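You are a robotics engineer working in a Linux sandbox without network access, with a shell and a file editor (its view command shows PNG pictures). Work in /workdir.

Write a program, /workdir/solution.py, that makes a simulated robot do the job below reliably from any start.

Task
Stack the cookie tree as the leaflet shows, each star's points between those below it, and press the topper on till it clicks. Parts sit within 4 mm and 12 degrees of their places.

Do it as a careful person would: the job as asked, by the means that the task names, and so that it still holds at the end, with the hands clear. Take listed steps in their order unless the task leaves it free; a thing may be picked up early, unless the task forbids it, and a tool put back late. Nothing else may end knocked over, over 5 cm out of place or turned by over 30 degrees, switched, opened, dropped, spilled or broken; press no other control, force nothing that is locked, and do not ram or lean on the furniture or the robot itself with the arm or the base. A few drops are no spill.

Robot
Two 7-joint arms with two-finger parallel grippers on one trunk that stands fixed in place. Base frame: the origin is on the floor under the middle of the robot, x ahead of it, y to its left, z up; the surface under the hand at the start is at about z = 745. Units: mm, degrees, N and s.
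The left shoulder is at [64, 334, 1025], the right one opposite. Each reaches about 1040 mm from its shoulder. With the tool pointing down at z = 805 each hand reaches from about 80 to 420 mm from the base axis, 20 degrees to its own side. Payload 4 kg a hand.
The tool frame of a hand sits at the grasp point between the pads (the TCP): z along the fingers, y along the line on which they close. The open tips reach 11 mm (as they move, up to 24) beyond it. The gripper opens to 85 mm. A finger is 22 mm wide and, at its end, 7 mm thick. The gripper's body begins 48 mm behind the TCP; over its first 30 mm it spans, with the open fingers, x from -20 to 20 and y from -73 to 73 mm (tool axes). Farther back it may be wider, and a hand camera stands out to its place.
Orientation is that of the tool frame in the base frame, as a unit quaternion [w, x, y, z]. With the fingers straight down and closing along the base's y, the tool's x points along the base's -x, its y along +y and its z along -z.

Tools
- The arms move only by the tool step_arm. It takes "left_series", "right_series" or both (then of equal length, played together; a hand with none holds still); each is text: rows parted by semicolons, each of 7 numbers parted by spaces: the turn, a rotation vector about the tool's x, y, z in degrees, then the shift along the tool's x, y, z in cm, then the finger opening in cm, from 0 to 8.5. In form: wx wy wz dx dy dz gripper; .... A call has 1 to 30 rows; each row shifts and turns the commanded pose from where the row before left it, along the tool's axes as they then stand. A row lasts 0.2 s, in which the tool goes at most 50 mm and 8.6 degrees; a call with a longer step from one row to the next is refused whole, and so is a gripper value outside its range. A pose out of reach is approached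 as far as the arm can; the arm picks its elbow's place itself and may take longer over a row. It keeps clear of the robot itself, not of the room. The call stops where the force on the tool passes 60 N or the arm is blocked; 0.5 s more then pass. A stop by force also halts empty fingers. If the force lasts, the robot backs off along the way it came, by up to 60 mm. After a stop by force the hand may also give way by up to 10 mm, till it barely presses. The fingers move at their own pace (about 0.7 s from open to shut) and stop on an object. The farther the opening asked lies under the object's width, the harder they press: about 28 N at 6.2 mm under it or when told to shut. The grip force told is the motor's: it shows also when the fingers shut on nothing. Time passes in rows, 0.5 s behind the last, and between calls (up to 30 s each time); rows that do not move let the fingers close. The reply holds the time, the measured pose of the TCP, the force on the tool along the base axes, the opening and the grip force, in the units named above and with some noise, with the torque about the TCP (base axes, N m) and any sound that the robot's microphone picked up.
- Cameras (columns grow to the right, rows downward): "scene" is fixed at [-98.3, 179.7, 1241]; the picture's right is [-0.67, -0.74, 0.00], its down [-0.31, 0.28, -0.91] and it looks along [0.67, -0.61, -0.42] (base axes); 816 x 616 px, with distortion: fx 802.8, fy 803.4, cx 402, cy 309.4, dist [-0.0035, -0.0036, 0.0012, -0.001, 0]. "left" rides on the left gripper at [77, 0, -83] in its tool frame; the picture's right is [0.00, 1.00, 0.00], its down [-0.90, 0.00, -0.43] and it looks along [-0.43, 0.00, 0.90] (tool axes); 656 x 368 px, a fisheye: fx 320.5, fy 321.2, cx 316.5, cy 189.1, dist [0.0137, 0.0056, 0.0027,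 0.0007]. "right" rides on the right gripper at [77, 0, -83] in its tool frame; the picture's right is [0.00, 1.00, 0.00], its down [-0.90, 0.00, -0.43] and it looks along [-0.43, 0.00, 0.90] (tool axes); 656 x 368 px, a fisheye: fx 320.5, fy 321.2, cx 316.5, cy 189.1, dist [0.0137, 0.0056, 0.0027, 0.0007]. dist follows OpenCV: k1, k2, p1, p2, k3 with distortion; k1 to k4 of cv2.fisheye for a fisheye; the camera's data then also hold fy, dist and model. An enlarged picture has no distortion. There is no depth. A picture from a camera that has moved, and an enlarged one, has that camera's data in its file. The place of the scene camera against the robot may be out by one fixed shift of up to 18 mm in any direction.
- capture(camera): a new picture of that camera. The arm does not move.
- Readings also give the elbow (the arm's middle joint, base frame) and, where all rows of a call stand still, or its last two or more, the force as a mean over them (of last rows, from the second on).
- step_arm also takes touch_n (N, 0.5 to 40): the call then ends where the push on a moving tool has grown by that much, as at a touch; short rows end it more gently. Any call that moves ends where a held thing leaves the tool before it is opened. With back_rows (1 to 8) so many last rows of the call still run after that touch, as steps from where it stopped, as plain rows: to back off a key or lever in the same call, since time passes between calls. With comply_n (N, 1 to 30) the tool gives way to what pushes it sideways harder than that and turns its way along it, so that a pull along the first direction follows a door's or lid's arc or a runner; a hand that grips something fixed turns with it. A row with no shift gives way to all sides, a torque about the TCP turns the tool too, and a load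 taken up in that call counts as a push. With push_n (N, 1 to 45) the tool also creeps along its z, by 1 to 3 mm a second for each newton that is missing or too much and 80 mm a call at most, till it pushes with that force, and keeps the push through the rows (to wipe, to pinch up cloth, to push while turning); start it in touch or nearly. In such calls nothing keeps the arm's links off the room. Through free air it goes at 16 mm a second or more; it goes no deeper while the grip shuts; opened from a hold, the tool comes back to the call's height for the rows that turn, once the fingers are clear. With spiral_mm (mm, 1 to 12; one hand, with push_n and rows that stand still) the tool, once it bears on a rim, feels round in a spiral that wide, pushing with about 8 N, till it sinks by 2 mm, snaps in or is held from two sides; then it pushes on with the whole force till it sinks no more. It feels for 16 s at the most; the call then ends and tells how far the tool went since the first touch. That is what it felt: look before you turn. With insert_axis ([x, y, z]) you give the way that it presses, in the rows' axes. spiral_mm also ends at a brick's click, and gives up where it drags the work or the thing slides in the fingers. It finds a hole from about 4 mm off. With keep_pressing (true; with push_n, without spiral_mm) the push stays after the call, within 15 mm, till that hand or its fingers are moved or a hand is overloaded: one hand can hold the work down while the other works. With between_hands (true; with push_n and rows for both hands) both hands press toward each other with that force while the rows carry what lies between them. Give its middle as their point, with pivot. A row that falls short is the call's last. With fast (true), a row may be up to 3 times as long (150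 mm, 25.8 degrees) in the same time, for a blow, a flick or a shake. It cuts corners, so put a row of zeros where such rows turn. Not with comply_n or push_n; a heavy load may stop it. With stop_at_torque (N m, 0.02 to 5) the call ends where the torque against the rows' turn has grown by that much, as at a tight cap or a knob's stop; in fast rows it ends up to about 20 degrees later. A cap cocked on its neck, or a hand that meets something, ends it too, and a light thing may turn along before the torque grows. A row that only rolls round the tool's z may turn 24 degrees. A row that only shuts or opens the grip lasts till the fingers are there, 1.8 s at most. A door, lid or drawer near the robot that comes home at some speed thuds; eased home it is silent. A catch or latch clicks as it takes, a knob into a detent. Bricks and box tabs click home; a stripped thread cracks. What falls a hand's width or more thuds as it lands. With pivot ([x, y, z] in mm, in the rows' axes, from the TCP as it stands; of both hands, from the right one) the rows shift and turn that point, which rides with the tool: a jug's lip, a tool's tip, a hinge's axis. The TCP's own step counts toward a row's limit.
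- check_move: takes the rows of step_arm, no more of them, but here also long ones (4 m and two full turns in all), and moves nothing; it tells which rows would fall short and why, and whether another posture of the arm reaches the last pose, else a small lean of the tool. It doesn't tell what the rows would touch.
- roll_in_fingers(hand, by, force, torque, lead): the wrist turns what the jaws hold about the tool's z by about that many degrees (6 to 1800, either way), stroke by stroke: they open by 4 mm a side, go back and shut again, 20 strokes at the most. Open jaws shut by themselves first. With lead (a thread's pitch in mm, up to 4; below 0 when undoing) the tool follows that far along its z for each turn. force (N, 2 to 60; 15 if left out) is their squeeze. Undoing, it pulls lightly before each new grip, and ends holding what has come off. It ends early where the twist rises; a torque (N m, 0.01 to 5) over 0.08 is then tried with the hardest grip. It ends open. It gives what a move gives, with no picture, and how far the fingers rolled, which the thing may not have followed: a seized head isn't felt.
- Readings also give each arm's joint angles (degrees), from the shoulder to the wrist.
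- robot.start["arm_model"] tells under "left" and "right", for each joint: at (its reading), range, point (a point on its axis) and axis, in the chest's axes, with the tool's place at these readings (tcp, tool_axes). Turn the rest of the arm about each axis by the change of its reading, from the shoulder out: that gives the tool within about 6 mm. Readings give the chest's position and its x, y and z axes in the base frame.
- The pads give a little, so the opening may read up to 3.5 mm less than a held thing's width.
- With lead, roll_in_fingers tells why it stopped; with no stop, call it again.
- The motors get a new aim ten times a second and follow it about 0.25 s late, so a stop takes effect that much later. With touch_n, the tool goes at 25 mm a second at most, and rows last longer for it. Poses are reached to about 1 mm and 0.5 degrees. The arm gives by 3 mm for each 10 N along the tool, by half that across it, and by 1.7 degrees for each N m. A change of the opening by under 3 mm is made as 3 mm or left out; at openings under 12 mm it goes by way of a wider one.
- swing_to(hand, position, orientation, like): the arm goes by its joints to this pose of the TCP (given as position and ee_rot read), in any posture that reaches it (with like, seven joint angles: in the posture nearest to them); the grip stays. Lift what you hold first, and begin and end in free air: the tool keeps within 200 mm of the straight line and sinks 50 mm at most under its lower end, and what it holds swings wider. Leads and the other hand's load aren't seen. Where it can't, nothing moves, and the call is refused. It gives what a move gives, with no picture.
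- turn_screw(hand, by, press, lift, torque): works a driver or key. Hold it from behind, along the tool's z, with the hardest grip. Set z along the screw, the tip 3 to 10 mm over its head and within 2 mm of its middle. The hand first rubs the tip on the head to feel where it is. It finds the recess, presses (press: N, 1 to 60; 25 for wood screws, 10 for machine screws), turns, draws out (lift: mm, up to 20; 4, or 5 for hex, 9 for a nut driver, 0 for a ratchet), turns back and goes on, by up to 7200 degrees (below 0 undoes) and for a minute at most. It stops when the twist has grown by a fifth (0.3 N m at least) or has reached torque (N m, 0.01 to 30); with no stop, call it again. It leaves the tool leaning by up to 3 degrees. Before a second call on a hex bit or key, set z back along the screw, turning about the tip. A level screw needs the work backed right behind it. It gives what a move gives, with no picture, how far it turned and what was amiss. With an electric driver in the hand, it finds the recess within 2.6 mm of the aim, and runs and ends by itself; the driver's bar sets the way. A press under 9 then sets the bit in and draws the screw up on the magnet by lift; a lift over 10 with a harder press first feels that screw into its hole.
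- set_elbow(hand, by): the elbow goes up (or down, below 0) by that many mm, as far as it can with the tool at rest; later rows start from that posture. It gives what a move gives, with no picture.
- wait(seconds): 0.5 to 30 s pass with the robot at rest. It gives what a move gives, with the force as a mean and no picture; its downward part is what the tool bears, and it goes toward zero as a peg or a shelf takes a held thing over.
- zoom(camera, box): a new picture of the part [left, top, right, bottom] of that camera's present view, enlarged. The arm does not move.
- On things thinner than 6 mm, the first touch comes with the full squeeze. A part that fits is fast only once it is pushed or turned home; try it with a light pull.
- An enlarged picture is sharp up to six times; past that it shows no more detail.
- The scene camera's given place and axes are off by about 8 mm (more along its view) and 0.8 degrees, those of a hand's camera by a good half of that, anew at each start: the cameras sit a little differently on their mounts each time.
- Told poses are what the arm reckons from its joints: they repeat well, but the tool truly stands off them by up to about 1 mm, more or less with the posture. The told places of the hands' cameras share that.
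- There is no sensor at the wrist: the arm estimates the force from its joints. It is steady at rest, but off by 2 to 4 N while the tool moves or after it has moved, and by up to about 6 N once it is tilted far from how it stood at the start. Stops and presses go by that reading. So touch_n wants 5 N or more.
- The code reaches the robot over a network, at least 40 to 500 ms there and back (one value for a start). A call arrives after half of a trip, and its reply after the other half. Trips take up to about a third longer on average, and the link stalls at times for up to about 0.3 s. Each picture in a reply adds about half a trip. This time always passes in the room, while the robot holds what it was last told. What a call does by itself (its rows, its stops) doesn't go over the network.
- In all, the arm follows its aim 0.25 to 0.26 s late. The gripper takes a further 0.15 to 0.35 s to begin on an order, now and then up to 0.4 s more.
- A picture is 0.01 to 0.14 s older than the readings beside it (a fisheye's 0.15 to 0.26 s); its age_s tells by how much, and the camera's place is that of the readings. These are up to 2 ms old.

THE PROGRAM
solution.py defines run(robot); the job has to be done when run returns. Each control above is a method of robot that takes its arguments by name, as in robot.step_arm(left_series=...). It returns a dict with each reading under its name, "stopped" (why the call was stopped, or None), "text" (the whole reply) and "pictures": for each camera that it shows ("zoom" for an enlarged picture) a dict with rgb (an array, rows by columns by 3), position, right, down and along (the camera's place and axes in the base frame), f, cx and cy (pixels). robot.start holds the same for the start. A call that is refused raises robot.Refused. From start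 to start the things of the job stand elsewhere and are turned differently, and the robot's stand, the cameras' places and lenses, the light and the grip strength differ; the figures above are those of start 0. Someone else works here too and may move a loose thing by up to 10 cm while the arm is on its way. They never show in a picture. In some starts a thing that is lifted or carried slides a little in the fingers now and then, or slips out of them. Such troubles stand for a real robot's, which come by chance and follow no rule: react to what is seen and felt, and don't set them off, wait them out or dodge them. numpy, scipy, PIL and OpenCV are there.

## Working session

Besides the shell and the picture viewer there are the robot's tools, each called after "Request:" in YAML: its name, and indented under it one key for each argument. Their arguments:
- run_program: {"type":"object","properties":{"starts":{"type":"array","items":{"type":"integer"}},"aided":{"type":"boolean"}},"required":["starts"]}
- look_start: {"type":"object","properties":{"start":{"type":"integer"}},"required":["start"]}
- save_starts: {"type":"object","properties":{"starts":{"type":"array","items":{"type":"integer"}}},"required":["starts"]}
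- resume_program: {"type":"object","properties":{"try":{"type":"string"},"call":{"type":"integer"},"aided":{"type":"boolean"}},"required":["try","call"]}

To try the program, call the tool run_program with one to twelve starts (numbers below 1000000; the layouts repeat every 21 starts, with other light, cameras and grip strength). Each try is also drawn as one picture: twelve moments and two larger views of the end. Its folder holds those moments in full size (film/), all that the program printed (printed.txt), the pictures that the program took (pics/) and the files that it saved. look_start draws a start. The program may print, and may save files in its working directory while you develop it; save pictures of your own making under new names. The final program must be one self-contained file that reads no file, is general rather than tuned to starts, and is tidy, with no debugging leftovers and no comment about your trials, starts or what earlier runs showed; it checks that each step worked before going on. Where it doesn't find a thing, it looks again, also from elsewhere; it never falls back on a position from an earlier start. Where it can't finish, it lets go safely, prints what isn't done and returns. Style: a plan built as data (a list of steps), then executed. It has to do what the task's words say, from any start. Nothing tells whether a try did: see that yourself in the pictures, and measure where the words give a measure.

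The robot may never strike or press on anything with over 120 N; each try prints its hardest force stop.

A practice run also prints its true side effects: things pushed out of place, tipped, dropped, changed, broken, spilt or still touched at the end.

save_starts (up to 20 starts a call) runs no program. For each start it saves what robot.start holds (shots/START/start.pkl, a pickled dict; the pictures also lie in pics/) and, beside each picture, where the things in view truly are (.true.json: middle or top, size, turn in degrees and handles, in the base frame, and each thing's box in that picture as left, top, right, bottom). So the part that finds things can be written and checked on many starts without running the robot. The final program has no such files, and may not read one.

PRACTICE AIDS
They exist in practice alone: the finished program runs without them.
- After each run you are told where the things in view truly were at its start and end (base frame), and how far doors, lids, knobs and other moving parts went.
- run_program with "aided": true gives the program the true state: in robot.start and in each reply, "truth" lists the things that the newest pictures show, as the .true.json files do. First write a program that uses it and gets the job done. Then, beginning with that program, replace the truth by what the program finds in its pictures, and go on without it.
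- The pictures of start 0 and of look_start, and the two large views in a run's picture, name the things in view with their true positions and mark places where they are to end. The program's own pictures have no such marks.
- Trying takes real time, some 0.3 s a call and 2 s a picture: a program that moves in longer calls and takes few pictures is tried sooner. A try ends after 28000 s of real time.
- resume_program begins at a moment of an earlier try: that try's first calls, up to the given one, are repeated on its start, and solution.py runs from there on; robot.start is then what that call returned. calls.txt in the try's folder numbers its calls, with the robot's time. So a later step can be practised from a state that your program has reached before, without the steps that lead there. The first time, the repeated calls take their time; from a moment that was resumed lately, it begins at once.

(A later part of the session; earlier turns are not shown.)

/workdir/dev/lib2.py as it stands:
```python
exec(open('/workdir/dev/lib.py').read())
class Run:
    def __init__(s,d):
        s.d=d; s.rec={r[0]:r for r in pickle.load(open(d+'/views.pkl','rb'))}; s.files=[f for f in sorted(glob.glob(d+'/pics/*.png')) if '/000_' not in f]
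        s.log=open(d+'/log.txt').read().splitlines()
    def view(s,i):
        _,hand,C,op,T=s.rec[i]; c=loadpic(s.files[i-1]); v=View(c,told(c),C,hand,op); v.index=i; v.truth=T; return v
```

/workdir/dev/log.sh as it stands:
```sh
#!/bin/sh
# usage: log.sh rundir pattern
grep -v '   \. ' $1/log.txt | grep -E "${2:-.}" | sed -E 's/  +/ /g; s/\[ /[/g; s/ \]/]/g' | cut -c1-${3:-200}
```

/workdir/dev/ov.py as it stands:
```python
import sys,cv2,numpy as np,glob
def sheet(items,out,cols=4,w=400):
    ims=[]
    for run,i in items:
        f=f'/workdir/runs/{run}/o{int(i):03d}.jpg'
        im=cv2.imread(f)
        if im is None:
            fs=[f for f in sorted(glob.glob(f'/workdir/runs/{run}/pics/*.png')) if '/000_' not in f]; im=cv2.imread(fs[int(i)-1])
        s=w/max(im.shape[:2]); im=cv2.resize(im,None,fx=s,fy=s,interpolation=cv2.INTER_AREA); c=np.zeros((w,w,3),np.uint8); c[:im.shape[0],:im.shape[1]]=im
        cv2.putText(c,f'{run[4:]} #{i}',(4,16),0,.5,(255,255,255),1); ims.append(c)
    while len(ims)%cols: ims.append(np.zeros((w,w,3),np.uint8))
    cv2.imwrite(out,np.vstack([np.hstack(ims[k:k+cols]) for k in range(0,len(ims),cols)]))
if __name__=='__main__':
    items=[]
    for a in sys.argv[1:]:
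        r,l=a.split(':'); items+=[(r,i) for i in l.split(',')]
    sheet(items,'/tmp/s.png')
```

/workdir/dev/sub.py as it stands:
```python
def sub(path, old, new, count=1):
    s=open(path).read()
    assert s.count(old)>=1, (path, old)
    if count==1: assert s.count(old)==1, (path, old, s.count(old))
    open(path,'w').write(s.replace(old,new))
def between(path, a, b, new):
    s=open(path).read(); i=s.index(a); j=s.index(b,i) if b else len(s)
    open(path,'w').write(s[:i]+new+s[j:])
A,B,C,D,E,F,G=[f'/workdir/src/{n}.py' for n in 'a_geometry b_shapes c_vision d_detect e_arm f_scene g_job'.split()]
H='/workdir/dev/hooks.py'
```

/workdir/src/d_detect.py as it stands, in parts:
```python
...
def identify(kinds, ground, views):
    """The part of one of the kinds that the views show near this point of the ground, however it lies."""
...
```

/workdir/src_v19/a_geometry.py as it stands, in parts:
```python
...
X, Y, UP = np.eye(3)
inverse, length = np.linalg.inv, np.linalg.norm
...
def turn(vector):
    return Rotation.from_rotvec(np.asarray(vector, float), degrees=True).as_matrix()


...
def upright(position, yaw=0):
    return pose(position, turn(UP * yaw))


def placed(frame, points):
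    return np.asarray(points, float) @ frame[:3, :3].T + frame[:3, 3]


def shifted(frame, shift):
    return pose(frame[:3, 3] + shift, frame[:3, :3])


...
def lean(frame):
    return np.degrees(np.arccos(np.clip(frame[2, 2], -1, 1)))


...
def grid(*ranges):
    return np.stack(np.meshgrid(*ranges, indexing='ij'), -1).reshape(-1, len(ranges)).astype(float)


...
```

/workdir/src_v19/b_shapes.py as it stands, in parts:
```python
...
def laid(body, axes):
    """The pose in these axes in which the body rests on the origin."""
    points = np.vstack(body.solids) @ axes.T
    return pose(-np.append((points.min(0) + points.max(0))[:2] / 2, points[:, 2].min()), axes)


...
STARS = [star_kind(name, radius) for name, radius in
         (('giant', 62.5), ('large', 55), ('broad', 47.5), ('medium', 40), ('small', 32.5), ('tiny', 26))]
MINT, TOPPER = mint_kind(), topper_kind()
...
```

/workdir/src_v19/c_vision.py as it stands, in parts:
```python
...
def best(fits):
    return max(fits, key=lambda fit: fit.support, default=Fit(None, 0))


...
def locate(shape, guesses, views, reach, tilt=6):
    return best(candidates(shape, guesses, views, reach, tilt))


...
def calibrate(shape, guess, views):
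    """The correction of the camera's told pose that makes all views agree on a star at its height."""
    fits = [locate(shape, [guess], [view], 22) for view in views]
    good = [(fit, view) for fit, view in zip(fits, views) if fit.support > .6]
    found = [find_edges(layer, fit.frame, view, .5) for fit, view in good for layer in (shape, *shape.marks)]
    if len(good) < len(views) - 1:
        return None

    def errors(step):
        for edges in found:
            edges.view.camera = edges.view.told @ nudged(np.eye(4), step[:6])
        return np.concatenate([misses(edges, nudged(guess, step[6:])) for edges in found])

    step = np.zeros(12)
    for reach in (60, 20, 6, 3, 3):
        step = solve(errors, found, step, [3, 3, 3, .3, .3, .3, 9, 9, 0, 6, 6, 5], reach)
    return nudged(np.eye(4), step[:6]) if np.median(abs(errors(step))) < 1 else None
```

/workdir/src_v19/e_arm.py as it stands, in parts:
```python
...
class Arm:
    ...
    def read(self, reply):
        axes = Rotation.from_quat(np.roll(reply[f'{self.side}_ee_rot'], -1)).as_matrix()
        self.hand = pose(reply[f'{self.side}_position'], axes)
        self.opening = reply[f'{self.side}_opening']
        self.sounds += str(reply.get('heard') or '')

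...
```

View /tmp/s.png

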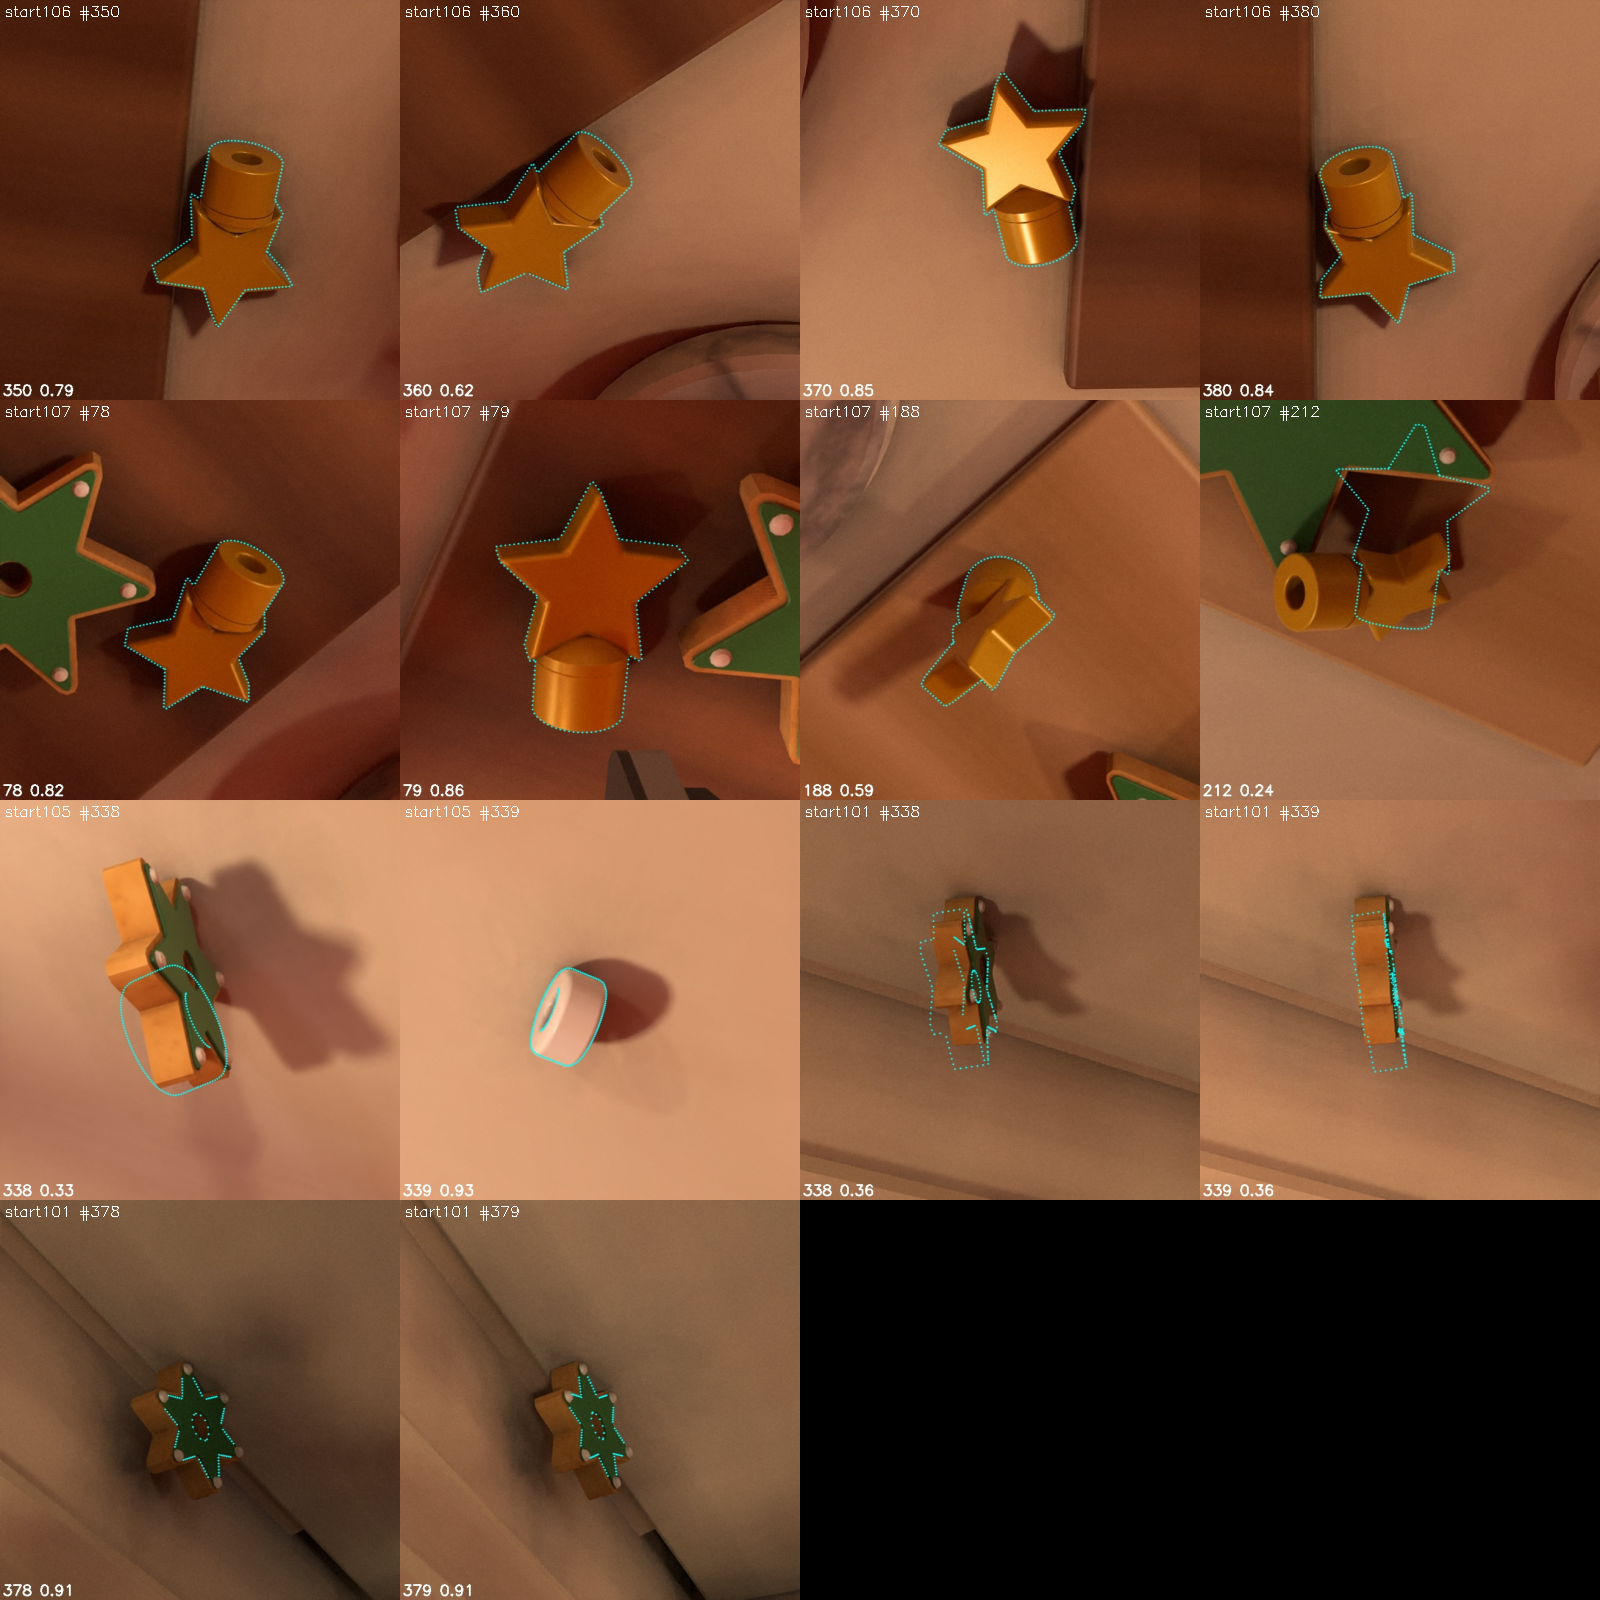

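```bash
cd /workdir; grep -A12 'SET DOWN' runs/026_start101/log.txt | tail -13 | cut -c1-240; for r in 100 101 104 105 106; do echo "== $r"; dev/log.sh runs/026_start$r 'TROUBLE|inspect.*star.,|grasps.*star|SET' 190 | grep -B2 -A3 'cannot go' | cut -c1-175; done
```

```text
[1965.7 c995] SET DOWN
[1973.5 c997]    . step_arm 30  [595.7, -276.6, 988.3] F [0.4, 0.3, -2.9] op 20.5 0.0 q [77, 58, 76, 101, 4, 38, -68]  
[1975.5 c998]    . step_arm 7  [572.3, -131.2, 988.9] F [0.6, 0.2, -2.9] op 20.5 0.0 q [83, 74, 80, 77, -1, 68, -88]  
[1983.5 c999]    . step_arm 10 {'touch_n': 8} [572.8, -131.3, 809.9] F [0.7, 0.2, -1.6] op 20.5 0.1 q [82, 90, 72, 76, -10, 62, -100]  
[1985.9 c1000]    . step_arm 9 {'touch_n': 6} [573.2, -131.7, 779.7] F [1.2, 1.5, -2.0] op 20.5 0.1 q [81, 93, 71, 73, -11, 63, -102]  
[1986.7 c1001]    . step_arm 1 {'touch_n': 12} [573.2, -131.5, 780.0] F [1.1, 1.5, -1.9] op 20.5 0.0 q [81, 93, 71, 73, -11, 63, -102]  
[1988.0 c1002]    . step_arm 1  [573.2, -131.5, 780.0] F [1.1, 1.4, -1.9] op 43.2 0.1 q [81, 93, 71, 73, -11, 63, -102]  
[1989.6 c1003]    . step_arm 5  [561.3, -110.4, 801.0] F [0.8, 0.3, -4.1] op 43.2 0.0 q [82, 91, 71, 72, -10, 67, -102]  
[1993.4 c1004]    . step_arm 16  [561.1, -110.8, 982.8] F [1.3, 0.5, -3.5] op 43.2 0.0 q [84, 75, 79, 74, -2, 71, -89]  
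[1995.3 c1005]    . step_arm 1  [561.3, -110.9, 983.2] F [1.1, 0.3, -3.4] op 85.1 0.1 q [84, 75, 79, 74, -2, 71, -89]  
[1998.6 c1006]    . step_arm 13  [441.3, -384.4, 989.1] F [0.7, 1.5, -1.2] op 85.1 0.0 q [39, 21, 65, 103, -21, 69, -37]  
[2000.4 c1008]    . step_arm 5  [375.6, -409.3, 988.0] F [2.4, -0.1, -0.3] op 85.1 0.0 q [46, 11, 70, 113, -12, 64, -40]  
[2000.4 c1009]   locate Icing [370, 371] [0.15, 0.21, 0.25, 0.21] [ 409.7 -396.6  860. ] y33.6 l3.9
== 100
[1787.0 c925] inspect [698. -714. 754.7] ('tiny star', '[686.2 -701.7 770.1] y-149.2 l169.7') | tiny star [685.0, -700.0, 764.0] y-149.0 t170
[1787.0 c925] grasps tiny star 2 ('[686.2 -701.7 770.1] y-209.4 l169.7', 'hand', '[653.7 -704. 782.9] y0.9 l132.9', 'grip', 5, 'cost', 50.5)
[1815.2 c937] TROUBLE the tiny star cannot go on the dowel as it is held pic 347 last fit (0.75, '[686.5 -702.2 790.1] y-209.1 l170.2')
[1819.2 c938] SET DOWN
[1893.9 c969] inspect [560.6 -352.2 754.7] ('tiny star', '[561.3 -340.5 753.5] y59.5 l0.0') | tiny star [561.0, -340.0, 760.0] y60.0 t0
[1893.9 c969] grasps tiny star 19 ('[561.3 -340.5 754.7] y-120.5 l0.0', 'hand', '[561.6 -315.3 781.8] y-90.5 l160.0', 'grip', 0, 'cost', 2.4)
== 101
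[1321.4 c693] inspect [707. -735. 754.8] ('tiny star', '[683.1 -720.9 761.9] y34.5 l0.0') | tiny star [683.0, -719.0, 766.0] y-25.0 t0
[1321.4 c693] grasps medium star 6 ('[632.9 -439.3 756.7] y-184.2 l177.0', 'hand', '[594.3 -457.4 770.5] y25.7 l137.8', 'grip', 5, 'cost', 51.0)
[1341.0 c705] TROUBLE the medium star cannot go on the dowel as it is held pic 264 last fit (0.69, '[633.6 -439.8 775.8] y-182.6 l179.6')
[1345.3 c706] SET DOWN
[1423.2 c738] inspect [610.6 -489. 745.] ('medium star', '[617.8 -472.1 744.] y59.9 l0.0') | medium st [619.0, -472.0, 750.0] y0.0 t0
[1432.1 c743] inspect [680. -102. 754.7] ('small star', '[653.1 -95.8 761.2] y14.0 l0.0') | small sta [653.0, -95.0, 766.0] y-46.0 t0
--
[1925.2 c981] inspect [734. -972. 745.] ('tiny star', '[712.6 -962.7 768.9] y33.3 l89.1') | tiny star [718.0, -958.0, 768.0] y123.0 t90
[1925.2 c981] grasps tiny star 1 ('[712.6 -962.7 768.9] y32.3 l89.1', 'hand', '[697.9 -932.4 788.7] y-148.7 l120.5', 'grip', 8, 'cost', 52.4)
[1962.4 c994] TROUBLE the tiny star cannot go on the dowel as it is held pic 369 last fit (0.92, '[714.2 -964.8 789.5] y31.8 l90.1')
[1965.7 c995] SET DOWN
[2040.1 c1026] inspect [764.5 -1015.8 745.] ('tiny star', '[773.7 -1030.5 766.5] y-260.8 l90.2') | tiny star [770.0, -1022.0, 768.0] y9.0 t90
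[2040.1 c1026] grasps tiny star 0 []
== 104
[642.7 c300] inspect [698. -801. 754.7] ('tiny star', '[673.1 -783.7 762.1] y31.2 l0.0') | tiny star [673.0, -784.0, 766.0] y-29.0 t0
[642.7 c300] grasps large star 3 ('[419.4 -833.7 758.] y-199.5 l176.4', 'hand', '[367.1 -842.6 772.5] y10.6 l141.1', 'grip', 5, 'cost', 50.7)
[664.0 c312] TROUBLE the large star cannot go on the dowel as it is held pic 120 last fit (0.7, '[416.8 -836.2 765.6] y-197.7 l165.3')
[668.8 c313] SET DOWN
[759.0 c346] inspect [382.1 -759.2 745.] ('large star', '[387.8 -756.1 740.1] y0.4 l0.0') | large sta [385.0, -756.0, 750.0] y0.0 t0
[796.1 c356] inspect [716. -132. 754.8] ('small star', '[687.9 -129.2 761.5] y22.0 l0.0') | small sta [687.0, -130.0, 766.0] y-38.0 t0
[814.7 c361] inspect [698. -801. 754.9] ('tiny star', '[674.2 -784. 761.4] y31.2 l0.0') | tiny star [673.0, -784.0, 766.0] y-29.0 t0
[814.7 c361] grasps large star 25 ('[387.8 -756.1 745.] y0.4 l0.0', 'hand', '[345.7 -780.8 768.3] y30.4 l160.0', 'grip', 0, 'cost', 1.3)
[850.7 c387] TROUBLE the large star cannot go on the dowel as it is held pic 146 last fit (0.82, '[549.6 -425.6 967.2] y60.6 l9.8')
[851.8 c388] SET DOWN
[921.0 c419] inspect [398.5 -677.2 745.] ('large star', '[405.9 -668.3 740.2] y58.8 l0.0') | large sta [406.0, -669.0, 750.0] y-1.0 t0
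[978.4 c434] inspect [716. -135. 754.8] ('small star', '[688.3 -130.2 760.9] y21.9 l0.0') | small sta [687.0, -130.0, 766.0] y-38.0 t0
== 105
[1436.2 c707] inspect [713. -756. 754.7] ('tiny star', '[687.5 -740.7 762.5] y35.3 l0.0') | tiny star [687.0, -740.0, 766.0] y-25.0 t0
[1436.2 c707] grasps medium star 2 ('[572.1 -701.1 773.6] y62.0 l171.7', 'hand', '[570.8 -661.8 794.9] y-88.3 l148.3', 'grip', 5, 'cost', 51.7)
[1464.4 c720] TROUBLE the medium star cannot go on the dowel as it is held pic 275 last fit (0.83, '[573.3 -700.4 791.8] y61.8 l172.0')
[1468.7 c721] SET DOWN
[1548.8 c753] inspect [529.2 -293. 754.8] ('medium star', '[529.4 -288.9 754.8] y59.1 l0.0') | medium st [529.0, -289.0, 760.0] y179.0 t0
[1622.1 c783] inspect [716. -138. 754.8] ('small star', '[687.7 -130.2 761.4] y21.9 l0.0') | small sta [687.0, -130.0, 766.0] y-38.0 t0
== 106
[1008.1 c519] inspect [674. -783. 754.9] ('tiny star', '[650.3 -763.9 762.2] y46.0 l0.0') | tiny star [650.0, -764.0, 766.0] y-14.0 t0
[1008.1 c519] grasps medium star 3 ('[602.8 -551.8 764.1] y20.2 l169.6', 'hand', '[629.2 -517.2 774.5] y-129.4 l133.0', 'grip', 5, 'cost', 53.6)
[1021.6 c530] TROUBLE the medium star cannot go on the dowel as it is held pic 201 last fit (0.76, '[602.5 -551.7 783.6] y18.6 l169.4')
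[1025.5 c531] SET DOWN
[1100.4 c563] inspect [535.3 -303. 754.9] ('medium star', '[538.9 -304.1 754.7] y26.7 l0.0') | medium st [539.0, -304.0, 760.0] y-94.0 t0
[1155.3 c579] inspect [713. -138. 754.9] ('small star', '[687. -129.8 761.7] y22.1 l0.0') | small sta [687.0, -130.0, 766.0] y-38.0 t0
```

```bash
cd /workdir; cat > dev/t53.py <<'E'
exec(open('/workdir/dev/lib2.py').read())
import re
g=STARS[0]
def test(run,ids):
    R=Run('/workdir/runs/'+run); V=[R.view(i) for i in ids]
    t=[t for t in V[0].truth if 'giant' in t['name']][0]; guess=upright([t['centre'][0]+1,t['centre'][1]-3,761],t['yaw']+1)
    a=[locate(g.shape,[guess],[v],22).support for v in V]
    b=[locate(g.shape,[shifted(guess,UP*z) for z in (0,-7,7,-14)],[v],22).support for v in V]
    print(run,np.array(a),np.array(b))
test('026_start107',range(7,13)); test('026_start107',range(19,25)); test('026_start107',range(31,37))
for r in ['025_start46','025_start49','025_start50','025_start60','025_start61','025_start73','026_start100','026_start101','026_start103','026_start104','026_start105','026_start106','026_start108']: test(r,range(7,13))
E
python3 dev/t53.py; grep -h 'calibration' runs/02[2-6]*/log.txt | cut -c16-
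```

```text
026_start107 [0.8  0.75 0.79 0.56 0.59 0.78] [0.83 0.79 0.79 0.82 0.91 0.86]
026_start107 [0.79 0.76 0.6  0.58 0.61 0.83] [0.82 0.79 0.77 0.83 0.91 0.85]
026_start107 [0.8  0.77 0.78 0.56 0.59 0.84] [0.82 0.79 0.78 0.84 0.91 0.87]
025_start46 [0.61 0.83 0.59 0.61 0.62 0.6 ] [0.92 0.87 0.82 0.93 0.92 0.9 ]
025_start49 [0.93 0.92 0.86 0.93 0.95 0.92] [0.93 0.92 0.87 0.94 0.95 0.92]
025_start50 [0.93 0.92 0.88 0.95 0.94 0.94] [0.94 0.92 0.88 0.95 0.94 0.94]
025_start60 [0.91 0.87 0.87 0.93 0.92 0.92] [0.91 0.88 0.87 0.93 0.92 0.92]
025_start61 [0.85 0.59 0.63 0.61 0.72 0.84] [0.91 0.83 0.83 0.92 0.94 0.93]
025_start73 [0.9  0.88 0.84 0.91 0.94 0.93] [0.9  0.9  0.85 0.91 0.94 0.93]
026_start100 [0.93 0.89 0.87 0.94 0.95 0.94] [0.93 0.9  0.87 0.94 0.95 0.94]
026_start101 [0.91 0.9  0.9  0.93 0.93 0.92] [0.91 0.9  0.9  0.93 0.94 0.92]
026_start103 [0.93 0.93 0.89 0.93 0.95 0.94] [0.94 0.93 0.9  0.93 0.95 0.95]
026_start104 [0.9  0.87 0.86 0.93 0.92 0.93] [0.9  0.88 0.86 0.93 0.92 0.93]
026_start105 [0.86 0.82 0.81 0.88 0.91 0.87] [0.87 0.84 0.83 0.89 0.91 0.87]
026_start106 [0.93 0.93 0.88 0.94 0.94 0.94] [0.94 0.93 0.89 0.94 0.94 0.94]
026_start108 [0.91 0.92 0.84 0.92 0.93 0.92] [0.91 0.92 0.84 0.93 0.94 0.93]
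libration (array([ 2.7, -7.4,  0.2]), array([-0.4,  0.1, -0.3]))
libration (array([-1. , -1.7,  5.3]), array([ 0. , -0.1,  0.2]))
libration (array([-1.7, -3. ,  5.4]), array([0.3, 0.2, 0.6]))
libration (array([ 2.5, -3. ,  5.2]), array([-0.2, -0.1,  0.3]))
libration (array([ 1.4, -1.2, -1. ]), array([ 0.3, -0. ,  0.1]))
libration (array([  4.7,   5.1, -12.8]), array([ 0.5, -0.1,  0.5]))
libration (array([ 1.5, -2.4, 12.3]), array([-0.6, -0.2,  0. ]))
libration (array([ 2.3, -2.9,  5.2]), array([ 0. ,  0. , -0.3]))
libration (array([-3.6,  2.7,  1. ]), array([ 0. ,  0. , -0.1]))
libration (array([ 1.8,  8.2, -9.2]), array([-0.1, -0.3,  0.5]))
libration (array([ 5.2, -0.1, -1.7]), array([-0.3, -0. ,  0.3]))
libration (array([-2.2, -0.1, -3. ]), array([-0.4, -0.3, -0.2]))
libration (array([ 0.8, -2.8,  6.5]), array([ 0.2, -0.6,  0.2]))
libration (array([ 2.6, -1. ,  3.1]), array([ 0.2, -0. , -0.8]))
libration (array([2. , 3.1, 4.1]), array([-0.1,  0.3,  0.1]))
libration (array([ 6. , -4.8,  0.2]), array([ 0.1, -0.6,  0.4]))
libration (array([-1.8, -0.2,  1. ]), array([ 0.2, -0.5, -0.2]))
libration None
libration None
libration (array([-0. ,  4.5, -8.8]), array([ 0. ,  0.6, -0.5]))
libration (array([ 1.4,  3.1, 12.9]), array([0.3, 0.5, 0.1]))
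```

```bash
cd /workdir; cat > /tmp/e.py <<'E'
exec(open('/workdir/dev/sub.py').read())
sub(C,"fits = [locate(shape, [guess], [view], 22) for view in views]","fits = [locate(shape, [shifted(guess, UP * lift) for lift in (0, -7, 7, -14)], [view], 22) for view in views]")
E
python3 /tmp/e.py; cat > dev/t54.py <<'E'
exec(open('/workdir/dev/lib2.py').read())
import re
def cases(pattern,name):
    for d in sorted(glob.glob('/workdir/runs/'+pattern)):
        if not os.path.exists(d+'/views.pkl'): continue
        R=Run(d); ids=None; seen=[]
        for l in R.log:
            m=re.search(r'locate \w+ \[(\d+), (\d+)\]',l)
            if m: ids=[int(m[1]),int(m[2])]
            m=re.search(r'\] inspect \[ *([-\d.]+) +([-\d.]+) +([-\d.]+) *\] (\S+)',l)
            if m and ids:
                g=np.array([float(m[i]) for i in (1,2,3)]); T=[t for t in R.rec[ids[1]][4] or [] if name in t['name'] and length(np.array(t['centre'])[:2]-g[:2])<45 and t['centre'][2]<g[2]+60 and g[2]<800]
                if T and sum(length(np.array(T[0]['centre'])-s)<3 for s in seen)<3: seen.append(np.array(T[0]['centre'])); yield R,ids,g,T[0],m[4]
                ids=None
if __name__=='__main__':
    if len(sys.argv)>2: exec(open(sys.argv[2]).read())
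    ok=n=0; t0=time.time()
    for k,(R,ids,g,t,old) in enumerate(cases('02[56]_*','topper')):
        if k%2!=int(sys.argv[1]) or t['tilt']<5 and k%4>1: continue
        V=[R.view(i) for i in ids]; F=[]; _c=candidates
        def candidates(*a,**kw):
            r=_c(*a,**kw); F.extend(r); return r
        p=identify([TOPPER],g,V); candidates=_c
        e=p and length(placed(p.frame,UP*26)-t['centre']); good=p is not None and e<7 and abs(lean(p.frame)-t['tilt'])<6; ok+=good; n+=1
        print(R.d[-3:],ids,t['tilt'],old[:5],'->',p and round(e,1),round(best(F).support,2),'' if good else 'BAD',flush=True)
    print(ok,n,(time.time()-t0)/n)
E
(python3 dev/t54.py 0 > /tmp/a.txt & python3 dev/t54.py 1 > /tmp/b.txt; wait); cat /tmp/a.txt /tmp/b.txt | sort | grep -E 'BAD|^[0-9]+ [0-9]+ '
```

```text
103 [53, 54] 80 None -> None 0.55 BAD
103 [63, 64] 80 None -> None 0.56 BAD
106 [350, 351] 89 ('top -> None 0.0 BAD
106 [360, 361] 87 ('top -> None 0.16 BAD
106 [370, 371] 90 ('top -> None 0.0 BAD
106 [380, 381] 98 ('top -> None 0.0 BAD
106 [390, 391] 98 ('top -> None 0.0 BAD
106 [400, 401] 98 ('top -> None 0.0 BAD
107 [212, 213] 121 None -> None 0.26 BAD
107 [222, 223] 121 ('top -> None 0.55 BAD
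108 [111, 112] 98 None -> None 0.43 BAD
108 [181, 182] 98 None -> None 0.39 BAD
108 [213, 214] 98 None -> None 0.46 BAD
108 [235, 236] 98 None -> None 0.54 BAD
108 [247, 248] 98 None -> None 0.44 BAD
108 [269, 270] 98 None -> None 0.42 BAD
108 [81, 82] 98 None -> None 0.36 BAD
19 27 1.6164633344720911
21 31 1.5436099037047355
t46 [41, 42] 0 None -> None 0.24 BAD
```

```bash
cd /workdir; sed -i "s|s.files=\[f for f in sorted(glob.glob(d+'/pics/\*.png'))|s.files=[f for f in sorted(glob.glob(d+'/pics/*.png'),key=lambda f:int(f.split('/')[-1].split('_')[0]))|" dev/lib2.py; sed -i "s|sorted(glob.glob(f'/workdir/runs/{run}/pics/\*.png'))|sorted(glob.glob(f'/workdir/runs/{run}/pics/*.png'),key=lambda f:int(f.split('/')[-1].split('_')[0]))|" dev/ov.py
cat > /tmp/v1.py <<'E'
TOPPER.falls=[laid(TOPPER.shape, turn(UP*yaw)@turn(X*98)) for yaw in range(0,360,4)]+[laid(TOPPER.shape, turn(UP*yaw)@turn(X*tilt)@turn(UP*roll)) for yaw,tilt,roll in grid(range(0,360,10),(82,116),(-25,0,25))]+[laid(TOPPER.shape, turn(UP*yaw)@turn(X*95)@turn(UP*roll)) for yaw,roll in grid(range(0,360,10),(-30,30))]
E
(python3 dev/t54.py 0 /tmp/v1.py > /tmp/a.txt & python3 dev/t54.py 1 /tmp/v1.py > /tmp/b.txt; wait); cat /tmp/a.txt /tmp/b.txt | sort
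```

```text
100 [27, 28] 0 ('top -> 1.7 0.86 
103 [53, 54] 80 None -> 1.2 0.86 
103 [63, 64] 80 None -> 1.0 0.85 
103 [73, 74] 80 ('top -> 2.2 0.88 
105 [27, 28] 0 ('top -> 2.8 0.88 
106 [27, 28] 0 ('top -> 1.3 0.69 
106 [350, 351] 89 ('top -> 5.1 0.83 
106 [360, 361] 87 ('top -> 1.5 0.79 
106 [370, 371] 90 ('top -> 2.0 0.81 
106 [380, 381] 98 ('top -> 4.2 0.85 
106 [390, 391] 98 ('top -> 4.3 0.88 
106 [400, 401] 98 ('top -> 1.0 0.67 
107 [146, 147] 98 ('top -> 3.4 0.86 
107 [160, 161] 0 ('top -> 0.9 0.71 
107 [174, 175] 109 ('top -> 2.6 0.71 
107 [198, 199] 0 ('top -> 1.5 0.65 
107 [212, 213] 121 None -> 2.9 0.8 
107 [222, 223] 121 ('top -> 1.2 0.88 
107 [232, 233] 116 ('top -> 3.7 0.85 
107 [245, 246] 98 ('top -> 3.6 0.72 
107 [259, 260] 98 ('top -> 2.4 0.83 
107 [273, 274] 10 ('top -> 1.2 0.7 
107 [51, 52] 0 ('top -> 2.7 0.86 
107 [77, 78] 98 ('top -> 2.7 0.86 
107 [88, 89] 98 ('top -> 2.3 0.83 
107 [99, 100] 98 ('top -> 3.4 0.83 
108 [101, 102] 98 None -> 1.7 0.79 
108 [111, 112] 98 None -> 1.3 0.74 
108 [121, 122] 98 ('top -> 2.5 0.79 
108 [131, 132] 98 ('top -> 2.5 0.81 
108 [141, 142] 98 ('top -> 3.4 0.84 
108 [151, 152] 98 ('top -> 2.3 0.71 
108 [161, 162] 98 ('top -> 4.6 0.86 
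108 [171, 172] 98 ('top -> 3.5 0.87 
108 [181, 182] 98 None -> 3.0 0.81 
108 [183, 184] 98 ('top -> 2.2 0.77 
108 [193, 194] 98 ('top -> 3.9 0.85 
108 [203, 204] 98 ('top -> 2.4 0.83 
108 [213, 214] 98 None -> 1.7 0.72 
108 [215, 216] 98 ('top -> 3.3 0.84 
108 [235, 236] 98 None -> 3.3 0.86 
108 [247, 248] 98 None -> None 0.5 BAD
108 [249, 250] 98 ('top -> 2.9 0.86 
108 [259, 260] 98 ('top -> 2.2 0.66 
108 [269, 270] 98 None -> 2.1 0.75 
108 [271, 272] 98 ('top -> 3.7 0.84 
108 [53, 54] 98 ('top -> 4.8 0.82 
108 [67, 68] 0 ('top -> 1.5 0.73 
108 [81, 82] 98 None -> 2.9 0.78 
108 [91, 92] 98 ('top -> 3.3 0.85 
25 27 11.087863930949458
31 31 10.396011683248705
t46 [27, 28] 0 ('top -> 2.9 0.86 
t46 [41, 42] 0 None -> None 0.32 BAD
t49 [27, 28] 0 ('top -> 0.3 0.85 
t50 [27, 28] 0 ('top -> 4.0 0.93 
t60 [228, 229] 98 ('top -> 4.9 0.84 
t60 [236, 237] 98 ('top -> 2.0 0.8 
t60 [244, 245] 98 ('top -> 4.2 0.89 
t73 [27, 28] 0 ('top -> 2.2 0.89 
```

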